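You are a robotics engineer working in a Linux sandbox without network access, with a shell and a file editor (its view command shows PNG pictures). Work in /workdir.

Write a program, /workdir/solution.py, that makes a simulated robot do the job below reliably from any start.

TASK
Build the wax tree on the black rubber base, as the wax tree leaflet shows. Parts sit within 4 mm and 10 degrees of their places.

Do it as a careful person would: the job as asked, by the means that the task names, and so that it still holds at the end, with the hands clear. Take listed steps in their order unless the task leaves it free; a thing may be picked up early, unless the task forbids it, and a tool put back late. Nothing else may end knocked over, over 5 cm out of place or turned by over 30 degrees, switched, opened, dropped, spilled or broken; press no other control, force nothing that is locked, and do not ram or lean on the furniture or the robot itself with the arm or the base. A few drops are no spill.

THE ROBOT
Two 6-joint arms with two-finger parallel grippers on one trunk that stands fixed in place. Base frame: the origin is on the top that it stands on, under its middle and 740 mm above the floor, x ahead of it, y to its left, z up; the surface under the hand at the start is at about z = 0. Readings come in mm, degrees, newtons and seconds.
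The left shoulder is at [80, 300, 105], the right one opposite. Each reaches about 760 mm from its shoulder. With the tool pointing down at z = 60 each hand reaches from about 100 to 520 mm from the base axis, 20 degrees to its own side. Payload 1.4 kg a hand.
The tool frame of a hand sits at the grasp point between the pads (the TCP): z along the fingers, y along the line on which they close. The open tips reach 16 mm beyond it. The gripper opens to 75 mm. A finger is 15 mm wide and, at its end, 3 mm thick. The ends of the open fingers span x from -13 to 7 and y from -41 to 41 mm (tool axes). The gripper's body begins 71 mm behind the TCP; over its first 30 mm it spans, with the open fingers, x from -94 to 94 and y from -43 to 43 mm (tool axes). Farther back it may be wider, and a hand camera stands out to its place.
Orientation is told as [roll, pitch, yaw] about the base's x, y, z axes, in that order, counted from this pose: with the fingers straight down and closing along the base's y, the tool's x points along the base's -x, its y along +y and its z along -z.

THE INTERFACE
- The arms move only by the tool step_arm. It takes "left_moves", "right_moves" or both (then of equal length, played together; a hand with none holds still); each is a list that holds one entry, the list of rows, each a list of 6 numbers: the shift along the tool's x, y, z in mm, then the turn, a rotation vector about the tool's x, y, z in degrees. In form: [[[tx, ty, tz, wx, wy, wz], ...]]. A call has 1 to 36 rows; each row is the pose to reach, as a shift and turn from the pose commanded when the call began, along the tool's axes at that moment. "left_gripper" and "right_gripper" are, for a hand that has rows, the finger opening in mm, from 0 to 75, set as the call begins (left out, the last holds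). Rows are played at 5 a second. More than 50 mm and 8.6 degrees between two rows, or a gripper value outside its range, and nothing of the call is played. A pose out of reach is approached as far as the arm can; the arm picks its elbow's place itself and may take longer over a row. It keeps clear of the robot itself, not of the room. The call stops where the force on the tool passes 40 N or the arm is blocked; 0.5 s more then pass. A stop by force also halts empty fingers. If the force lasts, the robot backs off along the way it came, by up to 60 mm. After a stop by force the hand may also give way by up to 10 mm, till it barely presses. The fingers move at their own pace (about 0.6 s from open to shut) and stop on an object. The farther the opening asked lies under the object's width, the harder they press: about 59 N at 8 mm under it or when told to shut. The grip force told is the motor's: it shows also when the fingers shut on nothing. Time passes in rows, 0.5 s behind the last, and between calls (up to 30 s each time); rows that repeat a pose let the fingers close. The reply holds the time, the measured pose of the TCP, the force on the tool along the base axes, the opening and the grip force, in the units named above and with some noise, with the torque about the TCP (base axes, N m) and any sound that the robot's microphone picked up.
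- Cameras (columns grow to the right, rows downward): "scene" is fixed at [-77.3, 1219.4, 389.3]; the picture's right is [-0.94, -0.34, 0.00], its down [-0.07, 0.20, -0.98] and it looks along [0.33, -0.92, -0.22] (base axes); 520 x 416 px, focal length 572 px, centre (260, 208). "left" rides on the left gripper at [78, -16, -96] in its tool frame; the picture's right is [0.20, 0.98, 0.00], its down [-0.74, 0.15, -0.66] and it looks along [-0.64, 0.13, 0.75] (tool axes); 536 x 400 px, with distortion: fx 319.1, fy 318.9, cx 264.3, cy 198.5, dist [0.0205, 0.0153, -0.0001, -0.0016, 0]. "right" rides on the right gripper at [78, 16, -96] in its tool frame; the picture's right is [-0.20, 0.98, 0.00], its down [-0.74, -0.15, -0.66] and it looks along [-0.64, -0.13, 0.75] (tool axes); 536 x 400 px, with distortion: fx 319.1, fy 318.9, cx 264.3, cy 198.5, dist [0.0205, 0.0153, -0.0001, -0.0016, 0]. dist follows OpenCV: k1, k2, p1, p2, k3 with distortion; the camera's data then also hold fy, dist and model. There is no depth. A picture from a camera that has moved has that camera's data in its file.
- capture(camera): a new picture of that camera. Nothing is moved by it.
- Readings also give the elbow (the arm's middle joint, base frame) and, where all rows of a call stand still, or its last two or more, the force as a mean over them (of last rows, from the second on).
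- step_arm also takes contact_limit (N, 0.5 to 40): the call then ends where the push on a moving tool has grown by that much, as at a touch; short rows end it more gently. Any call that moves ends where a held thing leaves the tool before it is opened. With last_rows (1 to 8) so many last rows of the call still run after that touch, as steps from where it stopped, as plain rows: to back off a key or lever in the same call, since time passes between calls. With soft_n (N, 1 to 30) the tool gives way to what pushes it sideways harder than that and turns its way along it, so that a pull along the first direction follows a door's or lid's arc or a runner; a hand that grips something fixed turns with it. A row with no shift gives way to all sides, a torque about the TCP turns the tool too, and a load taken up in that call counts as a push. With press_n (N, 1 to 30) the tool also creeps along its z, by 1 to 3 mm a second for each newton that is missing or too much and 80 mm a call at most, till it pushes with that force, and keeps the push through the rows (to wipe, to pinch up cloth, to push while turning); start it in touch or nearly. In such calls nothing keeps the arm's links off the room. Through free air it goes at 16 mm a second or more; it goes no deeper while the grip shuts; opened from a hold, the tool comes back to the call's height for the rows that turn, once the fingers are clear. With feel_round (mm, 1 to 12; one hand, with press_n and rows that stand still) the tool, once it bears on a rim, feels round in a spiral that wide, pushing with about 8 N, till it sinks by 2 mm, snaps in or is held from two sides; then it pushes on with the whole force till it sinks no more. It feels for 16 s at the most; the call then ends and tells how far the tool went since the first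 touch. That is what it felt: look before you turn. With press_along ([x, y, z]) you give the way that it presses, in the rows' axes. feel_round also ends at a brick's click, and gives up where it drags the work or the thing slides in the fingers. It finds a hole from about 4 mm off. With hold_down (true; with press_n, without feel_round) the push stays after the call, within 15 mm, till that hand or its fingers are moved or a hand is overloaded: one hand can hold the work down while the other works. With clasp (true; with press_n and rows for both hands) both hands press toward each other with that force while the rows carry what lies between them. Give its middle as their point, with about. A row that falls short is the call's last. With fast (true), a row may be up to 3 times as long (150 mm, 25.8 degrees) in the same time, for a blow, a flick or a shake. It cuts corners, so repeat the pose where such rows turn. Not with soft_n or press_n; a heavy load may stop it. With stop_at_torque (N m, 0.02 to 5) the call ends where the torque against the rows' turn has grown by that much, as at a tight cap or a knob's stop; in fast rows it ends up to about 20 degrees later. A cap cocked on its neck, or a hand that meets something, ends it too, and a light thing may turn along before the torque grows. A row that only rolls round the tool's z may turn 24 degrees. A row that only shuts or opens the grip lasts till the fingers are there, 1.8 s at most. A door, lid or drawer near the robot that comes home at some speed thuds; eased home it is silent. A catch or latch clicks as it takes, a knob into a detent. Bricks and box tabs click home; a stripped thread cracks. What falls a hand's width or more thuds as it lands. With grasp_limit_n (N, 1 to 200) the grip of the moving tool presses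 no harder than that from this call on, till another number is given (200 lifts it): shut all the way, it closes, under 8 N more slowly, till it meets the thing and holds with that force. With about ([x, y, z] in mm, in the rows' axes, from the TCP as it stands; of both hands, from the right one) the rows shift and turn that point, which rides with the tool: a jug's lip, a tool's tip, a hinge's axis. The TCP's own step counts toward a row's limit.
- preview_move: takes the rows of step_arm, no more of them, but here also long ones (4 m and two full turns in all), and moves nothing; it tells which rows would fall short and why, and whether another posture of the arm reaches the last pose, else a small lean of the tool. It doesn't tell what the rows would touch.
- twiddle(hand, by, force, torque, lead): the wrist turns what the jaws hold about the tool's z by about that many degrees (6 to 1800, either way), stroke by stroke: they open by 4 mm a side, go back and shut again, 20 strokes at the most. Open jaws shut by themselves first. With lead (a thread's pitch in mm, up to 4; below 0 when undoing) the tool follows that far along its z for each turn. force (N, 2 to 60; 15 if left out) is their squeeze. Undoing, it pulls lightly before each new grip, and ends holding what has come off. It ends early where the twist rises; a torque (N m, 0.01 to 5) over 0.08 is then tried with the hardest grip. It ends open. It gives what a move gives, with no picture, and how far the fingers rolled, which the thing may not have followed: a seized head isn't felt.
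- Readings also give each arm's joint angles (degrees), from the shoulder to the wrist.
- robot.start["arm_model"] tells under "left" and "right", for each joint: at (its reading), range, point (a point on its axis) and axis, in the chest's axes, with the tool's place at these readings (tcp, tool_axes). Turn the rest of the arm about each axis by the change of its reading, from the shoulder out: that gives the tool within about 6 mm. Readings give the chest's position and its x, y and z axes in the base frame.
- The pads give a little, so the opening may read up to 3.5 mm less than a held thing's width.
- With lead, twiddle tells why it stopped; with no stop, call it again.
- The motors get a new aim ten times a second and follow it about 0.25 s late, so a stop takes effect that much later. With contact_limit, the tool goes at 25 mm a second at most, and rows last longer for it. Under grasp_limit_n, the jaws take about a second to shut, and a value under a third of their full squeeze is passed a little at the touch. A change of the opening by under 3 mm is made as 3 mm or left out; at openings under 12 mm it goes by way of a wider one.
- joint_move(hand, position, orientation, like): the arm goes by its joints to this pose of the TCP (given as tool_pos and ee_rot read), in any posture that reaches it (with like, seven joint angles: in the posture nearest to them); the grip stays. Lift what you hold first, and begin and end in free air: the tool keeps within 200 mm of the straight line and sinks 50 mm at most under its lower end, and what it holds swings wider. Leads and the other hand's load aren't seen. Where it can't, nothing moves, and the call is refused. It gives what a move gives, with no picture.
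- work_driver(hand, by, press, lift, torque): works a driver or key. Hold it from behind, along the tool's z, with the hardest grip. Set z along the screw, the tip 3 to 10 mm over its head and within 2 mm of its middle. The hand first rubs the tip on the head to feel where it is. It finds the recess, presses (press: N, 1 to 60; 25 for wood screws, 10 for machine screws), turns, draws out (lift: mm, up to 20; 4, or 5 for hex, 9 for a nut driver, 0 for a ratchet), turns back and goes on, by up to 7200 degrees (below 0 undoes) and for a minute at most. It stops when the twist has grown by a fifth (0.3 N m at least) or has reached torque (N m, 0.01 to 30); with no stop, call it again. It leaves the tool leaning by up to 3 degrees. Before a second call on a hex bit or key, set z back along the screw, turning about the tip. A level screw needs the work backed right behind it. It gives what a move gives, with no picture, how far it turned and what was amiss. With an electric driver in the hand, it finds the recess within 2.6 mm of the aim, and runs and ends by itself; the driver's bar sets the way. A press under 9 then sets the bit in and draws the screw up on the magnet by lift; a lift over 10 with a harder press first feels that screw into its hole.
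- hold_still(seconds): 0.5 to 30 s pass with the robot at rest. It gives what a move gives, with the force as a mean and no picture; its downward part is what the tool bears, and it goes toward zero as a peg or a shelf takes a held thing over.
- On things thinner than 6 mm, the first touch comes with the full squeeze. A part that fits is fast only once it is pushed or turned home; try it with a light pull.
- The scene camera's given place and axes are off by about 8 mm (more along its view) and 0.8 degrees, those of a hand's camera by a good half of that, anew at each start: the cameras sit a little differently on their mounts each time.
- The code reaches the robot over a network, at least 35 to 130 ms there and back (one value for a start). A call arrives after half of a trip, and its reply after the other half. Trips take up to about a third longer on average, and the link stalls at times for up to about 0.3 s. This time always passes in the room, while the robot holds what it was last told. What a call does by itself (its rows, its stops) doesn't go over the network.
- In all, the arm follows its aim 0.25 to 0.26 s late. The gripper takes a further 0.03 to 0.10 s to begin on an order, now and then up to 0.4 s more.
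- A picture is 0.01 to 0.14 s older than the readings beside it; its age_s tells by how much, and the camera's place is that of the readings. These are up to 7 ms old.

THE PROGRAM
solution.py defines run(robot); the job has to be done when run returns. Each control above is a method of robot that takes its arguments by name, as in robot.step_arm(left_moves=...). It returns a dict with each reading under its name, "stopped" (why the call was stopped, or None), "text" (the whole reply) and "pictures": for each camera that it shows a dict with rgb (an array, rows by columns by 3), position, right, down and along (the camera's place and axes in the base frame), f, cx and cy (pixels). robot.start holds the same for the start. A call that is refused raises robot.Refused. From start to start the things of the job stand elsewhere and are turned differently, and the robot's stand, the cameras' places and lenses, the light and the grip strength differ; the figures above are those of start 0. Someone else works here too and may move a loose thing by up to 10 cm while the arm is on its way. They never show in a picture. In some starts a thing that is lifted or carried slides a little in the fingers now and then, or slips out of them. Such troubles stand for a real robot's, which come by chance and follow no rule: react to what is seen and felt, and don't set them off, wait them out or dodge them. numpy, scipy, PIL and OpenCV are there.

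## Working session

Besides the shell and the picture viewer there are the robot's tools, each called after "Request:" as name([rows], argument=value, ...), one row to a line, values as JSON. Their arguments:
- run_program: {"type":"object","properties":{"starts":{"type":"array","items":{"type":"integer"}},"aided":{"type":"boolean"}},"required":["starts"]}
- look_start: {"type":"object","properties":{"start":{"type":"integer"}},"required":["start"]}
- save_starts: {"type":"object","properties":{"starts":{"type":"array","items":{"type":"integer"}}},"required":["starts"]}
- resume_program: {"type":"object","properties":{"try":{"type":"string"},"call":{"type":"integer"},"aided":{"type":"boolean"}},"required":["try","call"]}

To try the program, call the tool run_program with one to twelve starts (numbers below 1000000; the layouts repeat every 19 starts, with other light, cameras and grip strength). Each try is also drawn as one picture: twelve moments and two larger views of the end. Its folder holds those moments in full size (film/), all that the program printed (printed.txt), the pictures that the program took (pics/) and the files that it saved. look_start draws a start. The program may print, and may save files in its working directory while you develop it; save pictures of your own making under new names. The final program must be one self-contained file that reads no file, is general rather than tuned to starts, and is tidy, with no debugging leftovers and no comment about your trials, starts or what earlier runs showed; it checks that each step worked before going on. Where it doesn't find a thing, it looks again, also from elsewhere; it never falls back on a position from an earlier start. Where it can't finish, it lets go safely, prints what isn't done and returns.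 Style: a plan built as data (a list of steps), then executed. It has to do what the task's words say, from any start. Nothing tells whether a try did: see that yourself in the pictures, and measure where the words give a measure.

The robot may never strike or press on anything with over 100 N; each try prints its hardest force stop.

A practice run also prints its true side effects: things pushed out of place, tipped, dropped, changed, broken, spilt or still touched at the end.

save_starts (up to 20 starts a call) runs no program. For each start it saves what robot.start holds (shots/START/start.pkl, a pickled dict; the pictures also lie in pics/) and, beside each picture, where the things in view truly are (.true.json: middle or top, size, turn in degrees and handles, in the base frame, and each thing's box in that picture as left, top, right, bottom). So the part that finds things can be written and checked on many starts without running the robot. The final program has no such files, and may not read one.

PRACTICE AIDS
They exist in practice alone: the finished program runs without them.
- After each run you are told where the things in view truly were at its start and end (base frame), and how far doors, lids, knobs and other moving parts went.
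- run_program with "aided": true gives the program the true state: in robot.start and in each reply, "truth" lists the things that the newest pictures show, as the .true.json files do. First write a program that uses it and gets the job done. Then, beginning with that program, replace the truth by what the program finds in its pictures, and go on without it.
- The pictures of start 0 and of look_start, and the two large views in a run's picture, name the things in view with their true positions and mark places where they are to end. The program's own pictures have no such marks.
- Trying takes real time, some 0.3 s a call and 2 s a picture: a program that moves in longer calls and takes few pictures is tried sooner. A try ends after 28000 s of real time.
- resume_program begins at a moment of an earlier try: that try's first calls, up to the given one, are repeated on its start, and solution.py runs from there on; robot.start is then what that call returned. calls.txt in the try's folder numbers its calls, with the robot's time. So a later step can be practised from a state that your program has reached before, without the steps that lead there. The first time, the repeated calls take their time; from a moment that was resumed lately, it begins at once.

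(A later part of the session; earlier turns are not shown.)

View /workdir/v/a.png

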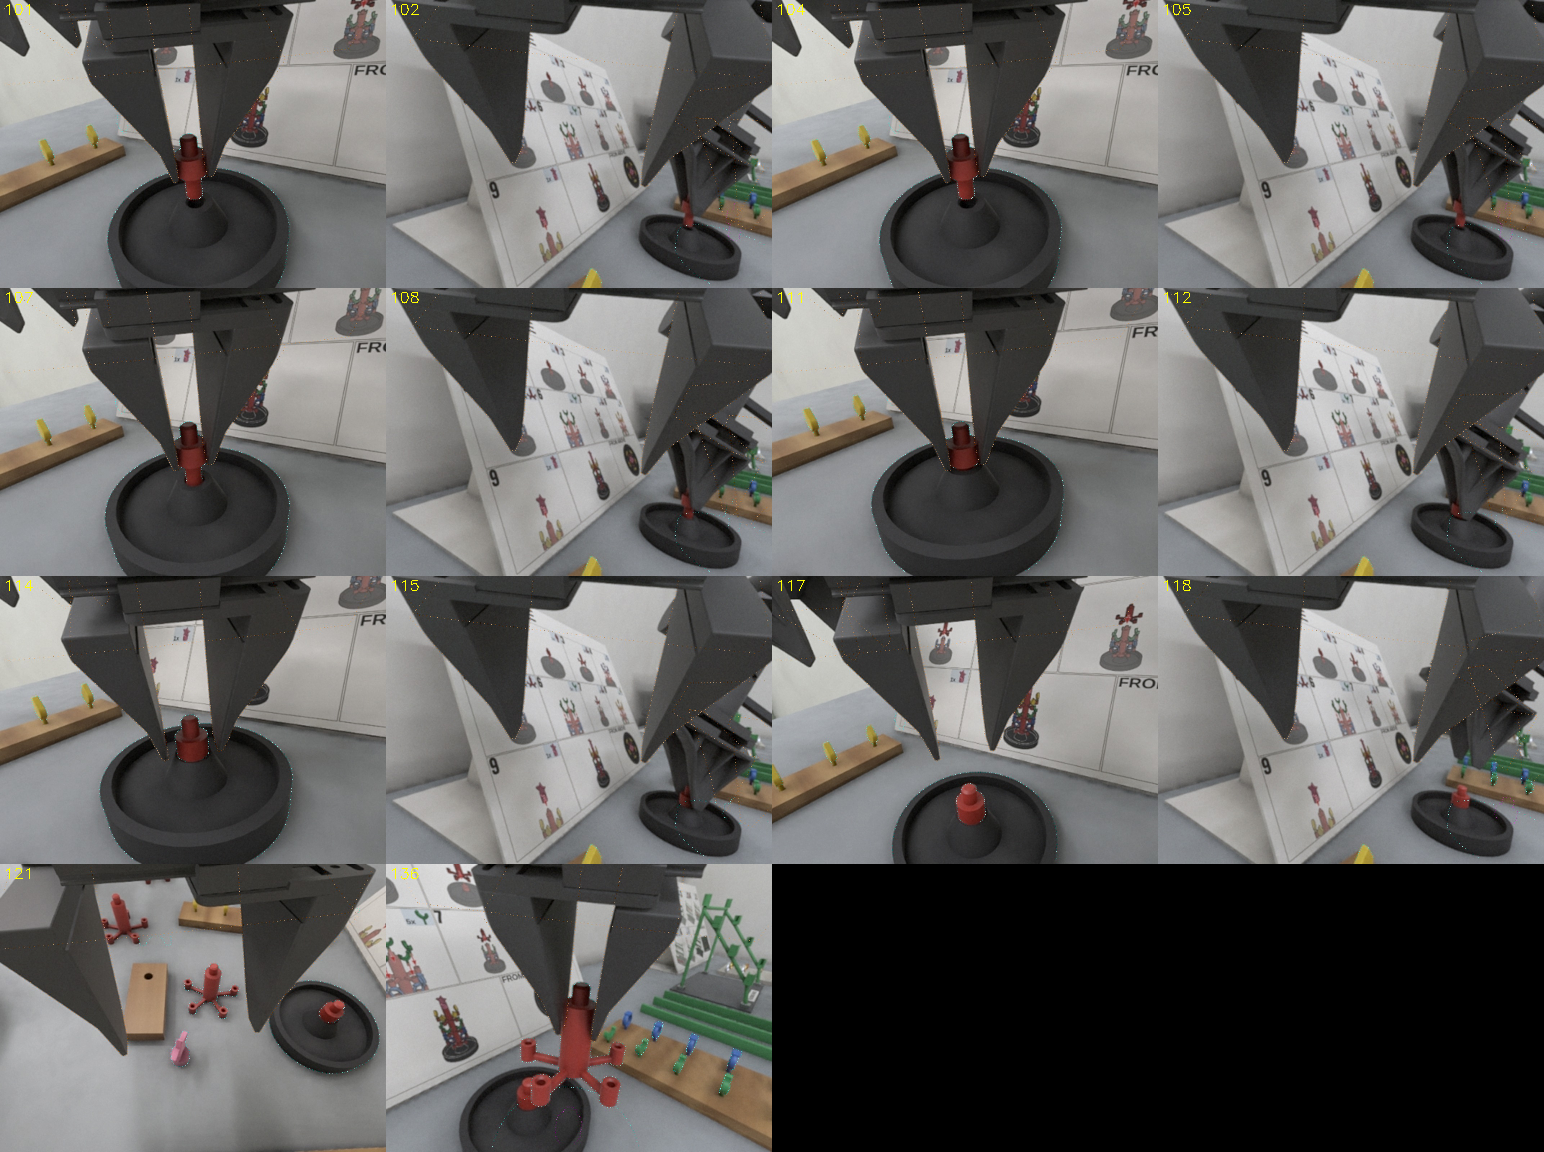

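```bash
cd /workdir && wc -l src/*.py && cat src/a_geometry.py src/b_shapes.py
```

```text
  102 src/a_geometry.py
  158 src/b_shapes.py
  104 src/c_kinematics.py
  139 src/d_belief.py
  181 src/e_picture.py
  158 src/f_arm.py
  244 src/g_world.py
  211 src/h_pilot.py
  257 src/i_skills.py
  134 src/j_plan.py
 1688 total
"""Builds the wax tree on the rubber base.

The arms are soft and their readings are off by degrees, so all is done by eye: the outlines of the parts are fitted in
the hand cameras' pictures, one Kalman filter holds the parts' poses and the arms' errors, and a hand is nudged until the
part that it holds is seen to be in place. Lengths are in mm, angles in degrees.
"""
import itertools
from collections import Counter, namedtuple

import cv2
import numpy as np
from scipy.linalg import block_diag
from scipy.sparse.csgraph import dijkstra
from scipy.spatial import ConvexHull
from scipy.spatial.transform import Rotation


class Trouble(Exception):
    """A step did not work out."""


# ---------------------------------------------------------------- geometry

X, Y, Z = np.eye(3)
RAD = np.pi / 180
norm, inv = np.linalg.norm, np.linalg.inv


def unit(v):
    return v / np.maximum(norm(v, axis=-1, keepdims=True), 1e-9)


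def wrap(angle, period=360):
    return (angle + period / 2) % period - period / 2


def heading(v):
    return np.arctan2(v[..., 1], v[..., 0]) / RAD


def shift(v):
    T = np.eye(4)
    T[:3, 3] = v
    return T


def turn(v):
    """The pose for a rotation vector, or a stack of poses for many."""
    v = np.asarray(v, float) * RAD
    T = np.zeros(v.shape[:-1] + (4, 4))
    T[..., :3, :3], T[..., 3, 3] = cv2.Rodrigues(v)[0] if v.ndim == 1 else Rotation.from_rotvec(v).as_matrix(), 1
    return T


def motion(six):
    """The pose for a shift and a rotation vector."""
    T = turn(six[3:])
    T[:3, 3] = six[:3]
    return T


def six_of(T):
    return np.concatenate([T[..., :3, 3], Rotation.from_matrix(T[..., :3, :3]).as_rotvec() / RAD], axis=-1)


def carry(T, points):
    """Points moved by a pose, or by each pose of a stack."""
    if T.ndim == 2:
        return points @ T[:3, :3].T + T[:3, 3]
    return points @ T[:, :3, :3].transpose(0, 2, 1) + T[:, None, :3, 3]


def adjoint(T):
    """Takes a small motion told in the frame T into the frame that T is told in."""
    R, (x, y, z) = T[:3, :3], T[:3, 3]
    A = np.zeros((6, 6))
    A[:3, :3] = A[3:, 3:] = R
    A[:3, 3:] = np.array([[0, -z, y], [z, 0, -x], [-y, x, 0]]) @ R * RAD
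    return A


def lean(T):
    """Angle between a pose's z and the z of its frame."""
    return np.arccos(np.clip(T[..., 2, 2], -1, 1)) / RAD


def variance(sigmas):
    return np.diag(np.square(sigmas, dtype=float))


def shift_variance(way):
    return np.pad(np.outer(way, way), (0, 3))


def level_variance(T, sigmas):
    """The covariance in the axes of T for deviations that are told along the table's axes."""
    back = block_diag(T[:3, :3].T, T[:3, :3].T)
    return back @ variance(sigmas) @ back.T


def grid(*axes):
    return np.array(list(itertools.product(*axes)), float)
# ---------------------------------------------------------------- solids

class Shape:
    """A solid made of convex pieces, each given by its corners."""

    def __init__(self, pieces):
        self.points = np.vstack(pieces)
        bounds = np.cumsum([0] + [len(piece) for piece in pieces])
        self.pieces = [slice(a, b) for a, b in zip(bounds, bounds[1:])]
        planes, ends, sides = [], [], []
        for piece in self.pieces:
            hull = ConvexHull(self.points[piece])
            normals = hull.equations[:, :3]
            face, other = np.repeat(np.arange(len(normals)), 3), hull.neighbors.ravel()
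            crease = (face < other) & ((normals[face] * normals[other]).sum(1) < 1 - 1e-7)
            ends.append(hull.simplices[:, [[1, 2], [0, 2], [0, 1]]].reshape(-1, 2)[crease] + piece.start)
            sides.append(np.stack([normals[face[crease]], normals[other[crease]]], 1))
            planes.append(np.unique(hull.equations.round(5), axis=0))
        self.ends, self.sides = np.vstack(ends), np.vstack(sides)
        self.planes = np.vstack(planes).astype(np.float32)
        self.first_planes = np.cumsum([0] + [len(p) for p in planes[:-1]])
        self.middle = (self.points.min(0) + self.points.max(0)) / 2
        self.radius = norm(self.points - self.middle, axis=1).max()

    def hit(self, eye, rays):
        """How far each ray goes from the eye till it meets the solid."""
        reach = np.full(len(rays), np.inf)
        to = self.middle - eye
        near = to @ to - (rays @ to) ** 2 < self.radius ** 2
        if near.any():
            rate = self.planes[:, :3] @ rays[near].T.astype(np.float32)
            rate[rate == 0] = 1e-9
            t = -(self.planes @ np.r_[eye, 1]).astype(np.float32)[:, None] / rate
            enter = np.maximum.reduceat(np.where(rate < 0, t, 0), self.first_planes)
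            leave = np.minimum.reduceat(np.where(rate > 0, t, np.inf), self.first_planes)
            reach[near] = np.where(enter < leave, enter, np.inf).min(0)
        return reach

    def outline(self, eye, step):
        """Points on the pieces' outlines, `step` radians apart as the eye sees them, and their outward normals."""
        a, b = self.points[self.ends[:, 0]], self.points[self.ends[:, 1]]
        on = (self.sides * (a - eye)[:, None]).sum(2).prod(1) < 0
        a, b = a[on], b[on]
        across = np.cross(unit(a - eye), unit(b - eye))
        outward = unit(across) * np.sign((across * self.sides[on].sum(1)).sum(1))[:, None]
        length = norm(across, axis=1)
        total = np.cumsum(length)
        at = np.arange(step / 2, length.sum() - 1e-9, step)
        i = np.searchsorted(total, at)
        share = ((total[i] - at) / length[i])[:, None]
        return a[i] * share + b[i] * (1 - share), outward[i]

    def distance(self, points):
        """A lower bound of each point's distance from the solid."""
        beyond = self.planes[:, :3] @ points.T.astype(np.float32) + self.planes[:, 3:]
        return np.min([piece.max(0) for piece in np.split(beyond, self.first_planes[1:])], axis=0)


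def lathe(profile, sides=20):
    angles = np.arange(sides) * 2 * np.pi / sides
    widen = 1 + (np.pi / sides) ** 2 / 6
    return np.array([[widen * r * np.cos(a), widen * r * np.sin(a), z] for r, z in profile for a in angles])


def slab(polygon, half):
    return np.array([[x, y, z] for x, z in polygon for y in (-half, half)])


def bevelled(outer, inner, half, bevel):
    return np.vstack([slab(outer, half - bevel), slab(inner, half)])


def arc(radius, height, angles):
    return np.c_[radius * np.sin(np.radians(angles)), height - radius * np.cos(np.radians(angles))]


def band(outer, inner, half, bevel):
    inset = unit(outer - inner) * bevel
    pairs = [slice(i, i + 2) for i in range(len(outer) - 1)]
    return [bevelled(np.r_[outer[p], inner[p]], np.r_[(outer - inset)[p], (inner + inset)[p]], half, bevel) for p in pairs]


# ---------------------------------------------------------------- the kit
# A part's frame has its origin at the part's lower end and its z upward along the tree; flat parts lie in its x-z plane.

Kind = namedtuple('Kind', 'colour shape balls period foot lying grips depth')
Grip = namedtuple('Grip', 'height width headings cost')
Kind.__doc__ = """balls: spheres that wrap it; period: the turn after which it looks the same (0: round); foot: its height
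where it is kept; lying: its tilts and rolls when it has fallen over; depth: how far it slides into or onto its seat."""

SPOKES = [turn(72 * k * Z) for k in range(5)]
CUP_CIRCLE = 31
ALL_ROUND = range(0, 360, 10)


def peg(top):
    return lathe([(5, top - 12), (5, top - 1.5), (3.7, top)])


def stem(top):
    return lathe([(1.5, 0), (2.05, 0.7), (2.05, top)], 12)


def wheel_pieces():
    cup = lathe([(5, 0), (5, 12.4)], 16) + CUP_CIRCLE * Y
    spoke = carry(turn(-90 * X), lathe([(2.75, 7), (2.75, 28)], 12)) + 3 * Z
    return [lathe([(9.5, 0), (9.5, 46)], 28), peg(57)] + [carry(T, piece) for T in SPOKES for piece in (cup, spoke)]


def ring_pieces():
    angles = np.linspace(0, 360, 21)
    head = bevelled(grid((-5.56, 5.56), (34.94, 37.56)), grid((-5.15, 5.15), (35.35, 37.15)), 4.18, 0.41)
    return [stem(15.8), head] + band(arc(11.05, 25.84, angles), arc(8.73, 25.84, angles), 3.02, 0.69)


def crescent_pieces():
    span = np.linspace(-1, 1, 13)
    return [stem(15.7)] + band(arc(11.51, 26.2, 110.9 * span), arc(7.49, 27.56, 102.5 * span), 2.91, 0.31)


def drop_pieces():
    side = [(6.79, 18.4), (8.6, 24.52), (7.15, 27.83)]
    polygon = np.array([(0, 14.17), (0, 37.74)] + side + [(-x, z) for x, z in side])
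    return [stem(16.2), bevelled(polygon, polygon - 0.5 * unit(polygon - [0, 24]), 2.93, 0.5)]


def star_pieces():
    rays = [slab(np.r_[arc(16.6, 30.1, [a]), arc(7.5, 30.1, [a - 36, a + 36, a + 180])], 2.9) for a in range(180, 540, 72)]
    return [lathe([(9.5, 0), (9.5, 15.2)], 28), lathe([(4, 14), (4, 30)], 12)] + rays


def mirrored(balls):
    return np.array([(side * x, 0, z, radius) for x, z, radius in balls for side in ((-1, 1) if x else (0,))], float)


def pattern(colour, pieces, balls, face_height, widest_height, width):
    grips = [Grip(face_height, 6, (0, 180), 0), Grip(widest_height, width, (90, 270), 8)]
    return Kind(colour, Shape(pieces), mirrored(balls + [(0, 3, 3), (0, 10, 4)]), 180, 5, [(90, 0)], grips, 9)


KINDS = {
    'base': Kind('black', Shape([lathe([(55.2, 0), (55.2, 18)], 64), lathe([(14, 17), (9, 26)])]),
                 np.array([(0, 0, 15, 12)] + [(x, y, 7, 13) for x, y in arc(45, 0, range(0, 360, 24))]), 0, 0, [], [], 0),
    'button': Kind('red', Shape([lathe([(3.8, 0), (4.95, 1.4), (4.95, 19)]), lathe([(9.5, 18), (9.5, 30)], 28), peg(41)]),
                   mirrored([(0, 6, 6.5), (0, 24, 11), (0, 36, 6)]), 0, 0, [(90, 0)],
                   [Grip(25, 19, ALL_ROUND, 0)], 18),
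    'wheel': Kind('red', Shape(wheel_pieces()),
                  np.array([(0, 0, z, 10.5) for z in (9, 19, 29, 40)] + [(0, 0, 52, 6)]
                           + [(*carry(T, CUP_CIRCLE * Y + 6 * Z), 7.5) for T in SPOKES]), 72, 0, [(120, 0)],
                  [Grip(34, 19, ALL_ROUND, 0)], 11),
    'star': Kind('pink', Shape(star_pieces()), mirrored([(0, 8, 11), (6, 22, 7), (9, 33, 7), (0, 41, 6)]), 180, 0,
                 [(90, 0), (97, 35), (97, -35)],
                 [Grip(29, 7, (0, 180), 0), Grip(9, 19, (-22, 22, 158, 202), 8), Grip(33, 30, (90, 270), 20)], 11),
    'ring': pattern('blue', ring_pieces(), [(5.5, 21, 6), (5.5, 32, 6)], 28, 25.8, 22),
    'crescent': pattern('green', crescent_pieces(), [(8, 26, 5), (4, 19, 5)], 21.5, 26, 23),
    'drop': pattern('yellow', drop_pieces(), [(4, 23, 5.5), (0, 32, 5.5)], 25, 24.5, 17),
}
BOARD = Shape([grid((-15, 15), (-15, 15), (0, 15.5))])  # the bit of its board round a pattern's stem
```

```bash
cd /workdir && cat src/c_kinematics.py src/d_belief.py
```

```text
# ---------------------------------------------------------------- the arms' build
# Joints, from the foot out: swing, shoulder, elbow, wrist pitch, wrist side, roll.

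FEET = {'left': (60, 300, 0), 'right': (60, -300, 0)}
LOWEST, HIGHEST = np.array([-145, -85, 8, -88, -88, -118]), np.array([145, 115, 173, 88, 88, 118])
STIFFNESS = np.array([80, 80, 80, 10, 10, 10]) * RAD  # N m for a degree
SWING, SHOULDER = np.eye(6)[:2]
FINGERS_DOWN = np.diag([-1.0, 1, -1, 1])
PINCH = np.array([-1, 0, 9])  # the point between the pads that holds a part


def finger(side):
    """A finger with its pad at y = 0, from sections of (front z, back x, back z, inner and outer y at front and back)."""
    sections = [(14.79, -5.99, 14.79, -0.36, 2.92, -0.36, 3.07), (-11.83, -30.14, -11.83, 0.91, 7.63, 0.91, 7.36),
                (-52.33, -82.61, -69.66, 2.84, 24.46, 3.67, 32.03), (-55, -80, -60, 2.97, 25.4, 3.2, 12)]
    corners = [[(6.4, a, z), (6.4, b, z), (x, c, back), (x, d, back)] for z, x, back, a, b, c, d in sections]
    return Shape([np.array(a + b) * [1, side, 1] for a, b in zip(corners, corners[1:])])


FINGERS = {side: finger(side) for side in (-1, 1)}
PALM = Shape([grid((-94, 9), (-56, 56), (-58, -100))])
HAND = Shape([PALM.points, grid((60, 104), (-30, 30), (-84, -122)), grid((-120, 0), (-40, 40), (-100, -200))])
SELF_BALLS = np.array([(x, side * y, z, r) for side in (-1, 1)  # the robot keeps these off the axes of its own links
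                       for x, y, z, r in [(84, 14, -115, 53), (-14, 45, -77, 62), (-4, 44, -6, 46)]])


def forward(joints):
    """The tool's pose in the frame of the foot, and the places of shoulder, elbow and the two wrist joints."""
    swing, shoulder, elbow, pitch, side, roll = np.moveaxis(np.radians(joints), -1, 0)[..., None]
    out, across = np.cos(swing) * X + np.sin(swing) * Y, np.cos(swing) * Y - np.sin(swing) * X

    def way(angle):
        return np.sin(angle) * out + np.cos(angle) * Z

    wrist, level = way(shoulder + elbow + pitch), way(shoulder + elbow + pitch + np.pi / 2)
    links = [105.05 * Z + 20 * out, 264 * way(shoulder), 252.24 * way(shoulder + elbow - 13.76 * RAD), 74 * wrist]
    knots = np.cumsum(np.stack(links, -2), -2)
    z, sideways = np.cos(side) * wrist + np.sin(side) * across, np.cos(side) * across - np.sin(side) * wrist
    x, y = np.cos(roll) * level + np.sin(roll) * sideways, np.cos(roll) * sideways - np.sin(roll) * level
    T = np.zeros(x.shape[:-1] + (4, 4))
    T[..., :3, :] = np.stack([x, y, z, knots[..., 3, :] + 44 * x + 166.3 * z], -1)
    T[..., 3, 3] = 1
    return T, knots


def inverse(T):
    """The joints for tool poses in the frame of the foot; for a pose too far away the elbow is outside its range."""
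    x, z = T[..., :3, 0], T[..., :3, 2]
    centre = T[..., :3, 3] - 44 * x - 166.3 * z - 105.05 * Z
    out = unit(centre * [1, 1, 0])
    across = np.cross(Z, out)
    slope = np.arctan2((z * out).sum(-1), z[..., 2]) % (2 * np.pi)
    level = np.cos(slope)[..., None] * out - np.sin(slope)[..., None] * Z
    roll = np.arctan2((x * np.cross(z, level)).sum(-1), (x * level).sum(-1))
    far, high = (centre * out).sum(-1) - 74 * np.sin(slope) - 20, centre[..., 2] - 74 * np.cos(slope)
    cosine = (far ** 2 + high ** 2 - 264 ** 2 - 252.24 ** 2) / (2 * 264 * 252.24)
    bend = np.arccos(np.clip(cosine, -1, 1))
    shoulder = np.arctan2(far, high) - np.arctan2(252.24 * np.sin(bend), 264 + 252.24 * cosine)
    elbow = np.where(cosine < 0.97, bend + 13.76 * RAD, 0)
    side = np.arcsin(np.clip((z * across).sum(-1), -1, 1))
    return np.stack([heading(out) * RAD, shoulder, elbow, slope - shoulder - elbow, side, roll], -1) / RAD


def leeway(joints):
    """About how many degrees are left till a joint's range ends or the hand meets its own arm."""
    T, knots = forward(joints)
    balls = np.einsum('...ij,kj->...ki', T[..., :3, :3], SELF_BALLS[:, :3]) + T[..., None, :3, 3] - knots[..., :1, :]
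    left = np.minimum(joints - LOWEST, HIGHEST - joints).min(-1)
    for link, girth in (knots[..., 1:2, :] - knots[..., :1, :], 0), (-knots[..., :1, :], 11):
        along = np.clip((balls * link).sum(-1) / (link * link).sum(-1), 0, 1)[..., None]
        left = np.minimum(left, (norm(balls - along * link, axis=-1) - SELF_BALLS[:, 3] - girth).min(-1) / 3)
    return left


def jacobian(joints):
    """The tool's motion in its own axes for a degree of each joint."""
    T = forward(joints + 0.01 * np.eye(7, 6, -1))[0]
    return six_of(inv(T[0]) @ T[1:]).T / 0.01


def weight_torque(joints):
    T, knots = forward(joints + 0.01 * np.eye(7, 6, -1))
    energy = 9.81e-3 * (knots[..., 2] @ [0.7, 1.2, 0.725, 0.625] + 0.75 * T[:, 2] @ [-40, 0, -95, 1])
    return (energy[1:] - energy[0]) / (0.01 * RAD)


def friction(joints):
    """By how many degrees each joint trails its aim, as it turns backward and as it turns forward."""
    load = weight_torque(joints) / STIFFNESS
    return np.array([0.45, 0.48, 0.5, 0.78, 0.66, 0.78]) + 0.15 * np.abs(load) + np.outer([-0.025, 0.025], load)


def raised(joints, height):
    """The joints that have the pads higher up; the hand tips as far as it must to get there."""
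    pinch = forward(joints)[0] @ shift(PINCH)
    across = carry(turn(joints[0] * Z), Y) @ pinch[:3, :3]
    tips = np.arange(-30, 31, 2)
    options = inverse(shift(height * Z) @ pinch @ turn(np.outer(tips, across)) @ shift(-PINCH))
    return options[np.argmax(np.minimum(leeway(options), 3) - np.abs(tips) / 100)]


def grasp_pose(height, yaw, tilt):
    """The tool's pose when it pinches an upright axis at a height; a positive tilt lowers the camera."""
    return shift(height * Z) @ turn(np.multiply.outer(yaw, Z)) @ turn(np.multiply.outer(tilt, -Y)) @ FINGERS_DOWN @ shift(-PINCH)
# ---------------------------------------------------------------- what is believed

class Belief:
    """An extended Kalman filter; each frame owns some rows of its covariance."""

    def __init__(self):
        self.frames = []
        self.spread = np.zeros((0, 0))

    def add(self, frame, spread):
        frame.rows = len(self.spread) + np.arange(len(spread))
        self.frames.append(frame)
        self.spread = block_diag(self.spread, spread)

    def remove(self, frame):
        self.frames.remove(frame)
        self.spread = np.delete(np.delete(self.spread, frame.rows, 0), frame.rows, 1)
        for other in self.frames:
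            if other.rows[0] > frame.rows[0]:
                other.rows = other.rows - len(frame.rows)

    def measure(self, sensitivity, surprise, noise):
        shared = sensitivity @ self.spread
        gain = np.linalg.solve(shared @ sensitivity.T + noise, shared).T
        self.spread -= gain @ shared
        self.spread = (self.spread + self.spread.T) / 2
        step = gain @ surprise
        for frame in self.frames:
            frame.correct(step[frame.rows])


class Frame:
    """An uncertain pose that rides on another frame, or on the table if it has no parent."""

    def __init__(self, belief, parent, pose, spread):
        self.belief, self.parent, self.pose = belief, parent, pose
        self.effect = np.eye(6)
        belief.add(self, spread)

    def correct(self, step):
        self.pose = self.pose @ motion(step)

    def place(self):
        return self.parent.place() @ self.pose if self.parent else self.pose

    def sensitivity(self):
        """How this frame moves, in its own axes, with each unknown of the filter."""
        if self.parent:
            rates = adjoint(inv(self.pose)) @ self.parent.sensitivity()
        else:
            rates = np.zeros((6, len(self.belief.spread)))
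        rates[:, self.rows] += self.effect
        return rates

    def seen_from(self, other):
        """This frame's pose in another one, and that pose's sensitivity."""
        if other is None:
            return self.place(), self.sensitivity()
        pose = inv(other.place()) @ self.place()
        return pose, self.sensitivity() - adjoint(inv(pose)) @ other.sensitivity()

    def loosen(self, spread):
        self.belief.spread[np.ix_(self.rows, self.rows)] += spread

    def attach(self, parent):
        self.pose, rates = self.seen_from(parent)
        self.parent = parent
        spread = self.belief.spread
        spread[self.rows] = rates @ spread
        spread[:, self.rows] = spread @ rates.T


class Tool(Frame):
    """The tool's true pose. A joint is off by a fixed angle, by its give and its play under load, and by chance."""

    CHANCE = np.array([0.12, 0.07, 0.07, 0.09, 0.09, 0.1])

    def __init__(self, belief, foot):
        sigmas = np.r_[2, 1, 1, 2.5, 2.5, 4, [0.02] * 3, [0.05] * 3, [0.1] * 6, self.CHANCE]
        super().__init__(belief, foot, np.eye(4), variance(sigmas))
        self.errors = np.outer([0, -0.05, -0.08, 0], np.ones(6))
        self.joints, self.causes = np.zeros(6), np.ones((4, 6))

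    def offset(self):
        return (self.errors * self.causes).sum(0)

    def correct(self, step):
        self.errors += step.reshape(4, 6)
        self.pose = forward(self.joints + self.offset())[0]

    def doubt(self):
        self.loosen(variance(np.r_[[0.03] * 6, [0] * 12, self.CHANCE]))

    def follow(self, joints, aim):
        """Takes the joints' readings after a move."""
        load = weight_torque(joints) / STIFFNESS + aim - joints
        self.joints, self.causes[1], self.causes[2] = joints, load, np.tanh(load / 0.3)
        self.errors[3] = 0
        chance, spread = self.rows[18:], self.belief.spread
        spread[chance] = 0
        spread[:, chance] = 0
        self.loosen(variance(np.r_[[0.015] * 6, [0] * 12, self.CHANCE]))
        self.pose = forward(joints + self.offset())[0]
        self.effect = np.tile(jacobian(joints + self.offset()), 4) * self.causes.ravel()


class Thing(Frame):
    """A part of the kit. It lies loose, rides on a tool, or sits on another thing."""

    APART = np.cos(13 * RAD)

    def __init__(self, belief, name, pose, spread):
        super().__init__(belief, None, pose, spread)
        self.name = name
        self.sights, self.misses = [], []  # directions, well apart, in which it was seen, and has been missed since
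        self.tries = []  # the tool's poses on it in which a hand has set out to take it

    @property
    def kind(self):
        return KINDS[self.name]

    @property
    def proven(self):
        return self.parent is not None or len(self.sights) > 1

    def note(self, directions, eye):
        way = unit(self.middle() - eye)
        if all(way @ before < self.APART for before in directions):
            directions.append(way)

    def stack(self):
        """This thing and those that it sits on."""
        return [self] + (self.parent.stack() if isinstance(self.parent, Thing) else [])

    def middle(self):
        return carry(self.place(), self.kind.shape.middle)

    def balls(self):
        return np.c_[carry(self.place(), self.kind.balls[:, :3]), self.kind.balls[:, 3]]
```

```bash
cd /workdir && cat src/e_picture.py src/f_arm.py
```

```text
# ---------------------------------------------------------------- pictures

COLOURS = {  # the hues at which a likeness sets in, is full, wanes and ends; the saturations at which it sets in and is full
    'red': ((338, 348, 369, 380), (0.15, 0.5)), 'pink': ((285, 315, 345, 356), (0.07, 0.3)),
    'yellow': ((33, 43, 62, 80), (0.15, 0.55)), 'green': ((60, 95, 155, 185), (0.07, 0.33)),
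    'blue': ((180, 205, 245, 300), (0.12, 0.4))}

Solid = namedtuple('Solid', 'colour shape pose')
Fit = namedtuple('Fit', 'pose information pull share count')


class Lens:
    def __init__(self, data):
        self.focal = np.array([data['f'], data.get('fy', data['f'])])
        self.centre = np.array([data['cx'], data['cy']]) - 0.4
        self.distortion = np.array(data.get('dist', np.zeros(5)), float)
        self.size = np.array(data['rgb'].shape[1::-1])

    def pixels(self, points):
        x, y = np.moveaxis(points[..., :2] / np.maximum(points[..., 2:], 1), -1, 0)
        k1, k2, p1, p2, k3 = self.distortion
        r = np.minimum(x * x + y * y, 1.5)
        swell = 1 + r * (k1 + r * (k2 + r * k3)) + np.clip(2 * p1 * y + 2 * p2 * x, -0.02, 0.02)
        return np.stack([x * swell + p2 * r, y * swell + p1 * r], -1) * self.focal + self.centre

    def ray(self, pixel):
        ray = Z.copy()
        for _ in range(4):
            ray[:2] += (pixel - self.pixels(ray)) / self.focal
        return ray

    def shows(self, pixels, margin):
        return ((pixels > margin) & (pixels < self.size - 1 - margin)).all(-1)

    def paint(self, solids):
        canvas = np.zeros(self.size[::-1], np.uint8)
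        for _, shape, pose in solids:
            points = carry(pose, shape.points)
            corners = (8 * self.pixels(points)).astype(np.int32)
            for piece in shape.pieces:
                if points[piece, 2].min() > 15:
                    cv2.fillConvexPoly(canvas, cv2.convexHull(corners[piece]), 1, shift=3)
        return canvas


def grown(mask, pixels):
    return cv2.dilate(mask, cv2.getStructuringElement(cv2.MORPH_ELLIPSE, (2 * pixels + 1,) * 2))


def sample(image, pixels):
    return cv2.remap(image, pixels.astype(np.float32), None, cv2.INTER_LINEAR, borderMode=cv2.BORDER_REPLICATE)


class Picture(Lens):
    """A picture in which solids, posed in the camera's frame, are fitted by their outlines."""

    def __init__(self, data):
        super().__init__(data)
        tints = unit(data['rgb'][::8, ::8].reshape(-1, 3) + 1.0) * 3 ** 0.5
        greys = tints[np.argsort(np.ptp(tints, axis=1))[:len(tints) * 3 // 4]]
        self.rgb = (data['rgb'] / np.median(greys, axis=0)).astype(np.float32)
        hue, saturation, value = cv2.split(cv2.cvtColor(cv2.GaussianBlur(self.rgb, (0, 0), 0.7), cv2.COLOR_RGB2HSV))
        chroma = saturation * value
        self.likeness = {'black': -4 * np.log(value + 10)}
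        self.masks = {'black': np.float32((value < 0.42 * np.percentile(value[::4, ::4], 70)) & (chroma < 16))}
        for colour, (hues, (pale, full)) in COLOURS.items():
            by_hue = np.interp(range(361), hues, (0, 1, 1, 0), period=360).astype(np.float32)[hue.astype(int)]
            self.likeness[colour] = by_hue * np.clip((chroma / (value + 8) - pale) / (full - pale), 0, 1)
            self.masks[colour] = np.float32(self.likeness[colour] > 0.55)

    def contour(self, solid, others):
        """The points of a solid's outline, in its own frame, that stand out clearly, and their normals."""
        colour, shape, pose = solid
        points, normals = shape.outline(inv(pose)[:3, 3], (2 + shape.radius / 50) / self.focal[0])
        seen = carry(pose, points)
        keep = np.flatnonzero((seen[:, 2] > 25) & self.shows(self.pixels(seen), 5))
        for other in [solid] + others:
            sight, outward = unit(seen[keep]), normals[keep] @ pose[:3, :3].T / self.focal[0]
            rays = unit(np.vstack([sight + pixels * outward for pixels in (0.3, 2.5, -2)]))
            eye = inv(other.pose)
            reach = other.shape.hit(eye[:3, 3], rays @ eye[:3, :3].T).reshape(3, -1)
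            hidden = (reach < norm(seen[keep], axis=1)).any(0) & (other is not solid)
            blends = np.isfinite(reach[:2]).any(0) & (other.colour == colour)
            keep = keep[~hidden & ~blends]
        return points[keep], normals[keep]

    def project(self, pose, points, normals):
        """Pixels and normals of outline points, and how far each moves along its normal as the solid moves."""
        seen = carry(pose, points)
        pixels = self.pixels(seen)
        outward = unit(self.pixels(seen + 0.1 * normals @ pose[:3, :3].T) - pixels)
        scaled = outward * self.focal
        slope = np.c_[scaled, -(scaled * seen[:, :2]).sum(1) / seen[:, 2]] / seen[:, 2:] @ pose[:3, :3]
        return pixels, outward, np.c_[slope, np.cross(points, slope) * RAD]

    def edges(self, colour, pixels, outward, reach):
        """How far along each normal the colour ends, and whether it does so within reach."""
        def profile(image, start, steps):
            return sample(image, pixels[:, None] + outward[:, None] * (start[:, None] + steps)[..., None])

        steps = np.arange(-reach - 2, reach + 2.1, 0.5)
        middles, start = steps[2:-2], np.zeros(len(pixels))
        if colour == 'black':
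            inside = -np.sqrt(profile(self.rgb, start, steps).mean(2)) / 5
        else:
            inside = profile(self.likeness[colour], start, steps)
        drop = inside[:, :-4] - inside[:, 4:]
        offset, found = middles[(drop * (2 * reach + 1 - np.abs(middles))).argmax(1)], drop.max(1) > 0.18
        steps = np.arange(-2.5, 2.6, 0.5)
        for _ in range(2):
            colours = profile(self.rgb, offset, steps)
            colours *= (colours / (colours.mean((1, 2), keepdims=True) + 1)) ** 0.4 / 1.4  # blur favours the bright side
            if colour != 'black':
                colours -= 0.8 * colours.mean(2, keepdims=True)
            contrast = colours[:, 0] - colours[:, -1]
            fall = np.maximum(((colours[:, :-2] - colours[:, 2:]) * unit(contrast)[:, None]).sum(2), 0) ** 3 + 1e-6
            offset = offset + fall @ steps[1:-1] / fall.sum(1)
        return offset + (0.15 if colour == 'black' else 0.07), found & (norm(contrast, axis=1) > 12)

    def search(self, solid, points, normals, spread):
        """The pose, among those that the covariance allows, at which the outline best encloses the colour."""
        pixels, outward, rates = self.project(solid.pose, points, normals)
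        drift = np.stack([self.pixels(carry(solid.pose @ motion(step), points)) - pixels for step in np.eye(6)])
        few = slice(None, None, 1 + len(points) // 90)
        root = np.linalg.cholesky(spread)
        doubt = norm(rates @ root, axis=1).mean()
        draws = np.random.default_rng(0).normal(size=(1500, 6))
        draws[0] = 0
        best = np.zeros(6)
        for scale, count in (1.3, 1500), (0.5, 600), (0.2, 300), (0.1, 200):
            blur = np.clip(doubt * scale / 6, 0.8, 5)
            mask = cv2.GaussianBlur(self.likeness[solid.colour], (0, 0), blur)
            tried = best + scale * draws[:count]
            moved = pixels[few] + np.tensordot(tried @ root.T, drift[:, few], 1)
            step = (1 + blur) * outward[few]
            score = np.clip(sample(mask, moved - step) - sample(mask, moved + step), -0.5, 1).mean(1)
            best = tried[np.argmax(score - 0.004 * (tried ** 2).sum(1))]
        return solid.pose @ motion(root @ best)

    def fit(self, solid, spread, others, search=False):
        """Fits a solid whose pose is known up to a covariance. Gives None if too little of it is in view."""
        spread = spread + 1e-6 * np.eye(6)
        prior, pose = inv(spread), solid.pose
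        points, normals = self.contour(solid, others)
        if search and len(points) >= 14:
            pose = self.search(solid, points, normals, spread)
        traced = solid.pose
        for reach in (5, 4, 3, 2, 2) if search else (4, 3, 2):
            if np.abs(six_of(inv(traced) @ pose)).max() > 2:
                traced = pose
                points, normals = self.contour(solid._replace(pose=pose), others)
            if len(points) < 14:
                return None
            pixels, outward, rates = self.project(pose, points, normals)
            offset, found = self.edges(solid.colour, pixels, outward, reach)
            weight = found / (1 + (offset / (0.12 * reach ** 2)) ** 2) / 0.5 ** 2
            rates, gone = np.c_[rates, np.ones(len(rates))], six_of(inv(solid.pose) @ pose)
            table = (rates.T * weight) @ np.c_[rates, offset + rates[:, :6] @ gone]
            table = table[:6] - np.outer(table[:6, 6], table[6]) / (table[6, 6] + 0.15 ** -2)  # edges share a bias
            information, pull = table[:, :6], table[:, 7]
            step = np.linalg.solve(information + prior, pull)
            pose = solid.pose @ motion(step)
        hits = found & (np.abs(offset - rates[:, :6] @ (step - gone)) < 1)
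        shaded = (sample(self.rgb, (pixels - 2 * outward)[None])[0].max(1) < 40) & (solid.colour != 'black')
        return Fit(pose, information, pull, hits.mean() / (1 - min(np.mean(shaded & ~hits), 0.2)), len(points))

    def match(self, solid, evidence, box):
        """Slides a solid's silhouette over a box of the picture. Gives the best score, up to 1, and that shift."""
        silhouette = self.paint([solid])
        x, y, width, height = cv2.boundingRect(silhouette)
        left, top, box_width, box_height, area = box
        if not 0.35 * area < cv2.countNonZero(silhouette) < 2.5 * area:
            return 0, np.zeros(2)
        inside = np.pad(silhouette[y:y + height, x:x + width], 4)
        rim = grown(inside, 4) - grown(inside, 1)
        kernel = (inside / inside.sum() - rim / rim.sum()).astype(np.float32)
        size = np.maximum([box_width, box_height], [width, height]) + np.abs([box_width - width, box_height - height]) + 16
        corner = np.array([left + box_width // 2, top + box_height // 2]) - size // 2
        window = cv2.warpAffine(evidence, np.c_[np.eye(2), -corner], tuple(size.tolist()))
        _, score, _, at = cv2.minMaxLoc(cv2.matchTemplate(window, kernel, cv2.TM_CCORR))
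        return score, corner + at + 4 - (x, y)
# ---------------------------------------------------------------- moving an arm

class Arm:
    KICK = np.array([2, 1.45, 1.4, 1.35, 1.5, 1.35])  # a jerk of one row stirs a joint at this many times its friction
    YIELD = np.array([0.45, 0.65, 0.65, 0.45, 0.4, 0.4])  # and the joint follows this share of the rest
    FINEST = np.array([0.08, 0.2, 0.2, 0.06, 0.06, 0.06])  # give or take this much

    def __init__(self, robot, side, belief):
        self.robot, self.side, self.stand = robot, side, shift(FEET[side])
        data = robot.start['pictures'][side]
        eye = shift(data['position'])
        eye[:3, :3] = Rotation.from_matrix(np.c_[data['right'], data['down'], data['along']]).as_matrix()
        self.foot = Frame(belief, None, self.stand, variance([2, 2, 3, 0.7, 0.9, 0.01]))
        self.tool = Tool(belief, self.foot)
        self.camera = Frame(belief, self.tool, inv(self.told(robot.start)) @ eye, variance([3, 3, 5, 0.4, 0.4, 0.4]))
        self.lens = Lens(data)
        self.kicks, self.drags = np.array([self.KICK, self.KICK]), np.ones((2, 6))
        self.held, self.deliveries, self.finger_fits = None, 0, 0
        self.aim = inverse(inv(self.stand) @ self.told(robot.start))
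        self.read(robot.start)

    def told(self, reply):
        pose = shift(reply[f'{self.side}_tool_pos'])
        pose[:3, :3] = Rotation.from_euler('xyz', reply[f'{self.side}_ee_rot'], degrees=True).as_matrix()
        return pose @ FINGERS_DOWN

    def read(self, reply):
        """Takes the joints from their own readings and from the tool's, which together are finer than either."""
        self.angles, self.opening = list(reply[f'{self.side}_joint angles']), reply[f'{self.side}_opening']
        self.force = np.array(reply[f'{self.side}_contact_force'])
        mirror = 1 if self.side == 'right' else -1
        rough = (np.delete(self.angles, 2) - [0, 0, 0, 0, 90, 0]) * [mirror, 1, 1, 1, -mirror, mirror]
        weights = np.repeat([0.3, 0.75], 3)
        miss = six_of(inv(self.stand @ forward(rough)[0]) @ self.told(reply)) * weights
        rates = jacobian(rough) * weights[:, None]
        self.joints = rough + np.linalg.solve(rates.T @ rates + np.eye(6), rates.T @ miss)
        self.tool.follow(self.joints, self.aim)

    def solve(self, poses):
        """The readings at which the tool truly has these poses."""
        return inverse(inv(self.foot.place()) @ poses) - self.tool.offset()

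    def poses(self, joints):
        return self.foot.place() @ forward(joints + self.tool.offset())[0]

    def rates(self, point):
        """How a point of the tool moves and turns, along the table's axes, for a degree of each joint."""
        frame = self.tool.place() @ shift(point)
        return adjoint(shift(-frame[:3, 3]) @ self.tool.place()) @ jacobian(self.joints + self.tool.offset())

    def solids(self):
        tool = self.tool.place()
        fingers = [Solid('black', shape, tool @ shift(side * self.opening / 2 * Y)) for side, shape in FINGERS.items()]
        return fingers + [Solid('black', PALM, tool)]

    def settle(self):
        """Sets the aim to where the arm is, so that rows count from a known pose."""
        pose = self.stand @ forward(self.joints)[0]
        angles = Rotation.from_matrix((pose @ FINGERS_DOWN)[:3, :3]).as_euler('xyz', degrees=True)
        self.aim = self.joints
        try:
            self.read(self.robot.joint_move(hand=self.side, position=pose[:3, 3].tolist(), orientation=angles.tolist(),
                                            like=self.angles))
        except self.robot.Refused:
            print(f'The {self.side} arm goes on from where it is read.')

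    def play(self, rows, opening=None, **options):
        """Plays rows of joint angles, with more rows between those that lie too far apart."""
        rows = np.vstack([self.aim, *rows])
        poses = forward(rows)[0]
        steps = six_of(inv(poses[:-1]) @ poses[1:])
        parts = 1 + np.maximum(norm(steps[:, :3], axis=1) / 47, norm(steps[:, 3:], axis=1) / 8.2).astype(int)
        rows = np.vstack([np.linspace(a, b, n + 1)[1:] for a, b, n in zip(rows, rows[1:], parts)])
        if opening is not None:
            options[f'{self.side}_gripper'] = float(opening)
        for chunk in np.array_split(rows, -(-len(rows) // 36)):
            moves = six_of(inv(forward(self.aim)[0]) @ forward(chunk)[0])
            reply = self.robot.step_arm(**{f'{self.side}_moves': [moves.tolist()]}, **options)
            self.aim = chunk[-1]
            self.read(reply)
            if reply['stopped']:
                self.settle()
                raise Trouble(f"the {self.side} arm was stopped: {reply['stopped']}")

    def grip(self, opening, **options):
        self.play([self.aim] * 2, opening, **options)

    def lead(self, joints, way):
        """How far the aim has to be ahead of joints that are to move in a way."""
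        back, forth = friction(joints) * self.drags
        return np.where(way > 0, forth, -back) * (way != 0)

    def course(self, goal, pace, straight):
        """The rows that lead to a posture, on the shortest way for the joints or for the tool."""
        way = goal - self.joints
        poses = forward(np.linspace(self.joints, goal, 9))[0]
        steps = 8 * six_of(inv(poses[:-1]) @ poses[1:])
        count = 2 + int(max(norm(steps[:, :3], axis=1).max() / 26, norm(steps[:, 3:], axis=1).max() / 5) / pace)
        halfway = inverse(poses[0] @ motion(six_of(inv(poses[0]) @ poses[-1]) / 2))
        bow = 4 * (halfway - self.joints - way / 2) * straight
        shares = (1 - np.cos(np.linspace(0, np.pi, count + 1)[1:, None])) / 2
        slopes = way + (1 - 2 * shares) * bow
        return self.joints + shares * (way + (1 - shares) * bow) + self.lead(goal, slopes * (np.abs(slopes) > 0.3))

    def glide(self, goal, opening=None, pace=1.0, straight=False):
        """Goes to a posture, and learns from where the joints stop how much they drag."""
        rows = self.course(goal, pace, straight)
        self.play([rows, rows[-1], goal], opening)
        short, lead = goal - self.joints, rows[-1] - goal
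        if np.abs(short).max() > 3:
            self.settle()
            raise Trouble(f'the {self.side} arm fell short')
        lesson = np.clip(short * lead / (lead ** 2 + 0.01), -0.4, 0.4)
        self.drags = np.clip(self.drags + 0.2 * lesson * [lead < 0, lead > 0], 0.5, 2)

    def lift(self, height):
        self.glide(raised(self.joints, height), pace=0.4, straight=True)

    def press(self, goal, point, force):
        """Goes to a posture nearby and bears down at a point of the tool. Then it lets up and stays where it is."""
        lead = -force * self.rates(point)[2] / (1000 * RAD * STIFFNESS)
        rows = self.course(goal, 0.15, False)
        self.play([rows, rows[-1] + lead / 2] + [rows[-1] + lead] * 2)
        self.play([self.joints])

    def sink(self, point, depth):
        """Lowers a point of the tool by the shoulder alone, on a known arc, while friction locks the other joints."""
        self.nudge(-SHOULDER * depth / self.rates(point)[2, 1])

    def nudge(self, change):
        """Turns joints by a little. Small turns are made as jerks, whose size is learnt from how far the joints follow."""
        start, sign, size = self.joints, np.sign(change), np.abs(change)
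        jerked, which = size < 0.6, ((sign > 0).astype(int), np.arange(6))
        lag, lead = friction(start)[which], self.lead(start, change * ~jerked)
        first = np.where(jerked, sign * (self.kicks[which] * lag + size / self.YIELD), lead + 0.7 * change)
        self.play([start + row for row in [first] + [lead + change] * (0 if jerked.all() else 3) + [change]])
        followed = (self.joints - start) * sign
        lesson = np.clip(0.4 * (size - followed) / self.YIELD, -0.3, 0.3) / lag + 0.08 * (followed < 0.04)
        self.kicks[which] = np.clip(self.kicks[which] + lesson * jerked * (size > 0), 0.8, 2.8)

    def strictness(self, point, tolerance):
        """Like `rates`, in tolerances; a shift sideways counts as it will be when the shoulder has made up the height."""
        rates = self.rates(point)
        slant = rates[:, 1] / rates[2, 1] * [1, 1, 0, 1, 1, 1]
        return (rates - np.outer(slant, rates[2])) / np.array(tolerance)[:, None]

    def mend(self, goal, rates):
        """Nudges the arm toward a posture, by those few joints that promise the most. Tells whether any did."""
        error = rates @ (goal - self.joints)
        chosen = grid(*[(0, 1)] * 6)
        changes = chosen * (np.linalg.pinv(rates * chosen[:, None]) @ error)
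        scatter = chosen * np.clip(0.06 + 0.35 * np.abs(changes), self.FINEST, 0.25) * norm(rates, axis=0)
        change = changes[np.argmin(((error - changes @ rates.T) ** 2 + scatter ** 2).sum(1))]
        if leeway(self.joints + change) < 0:
            raise Trouble(f'the {self.side} arm does not reach that far')
        if change.any():
            self.nudge(change / max(1, np.abs(change).max() / 4))
        return change.any()
```

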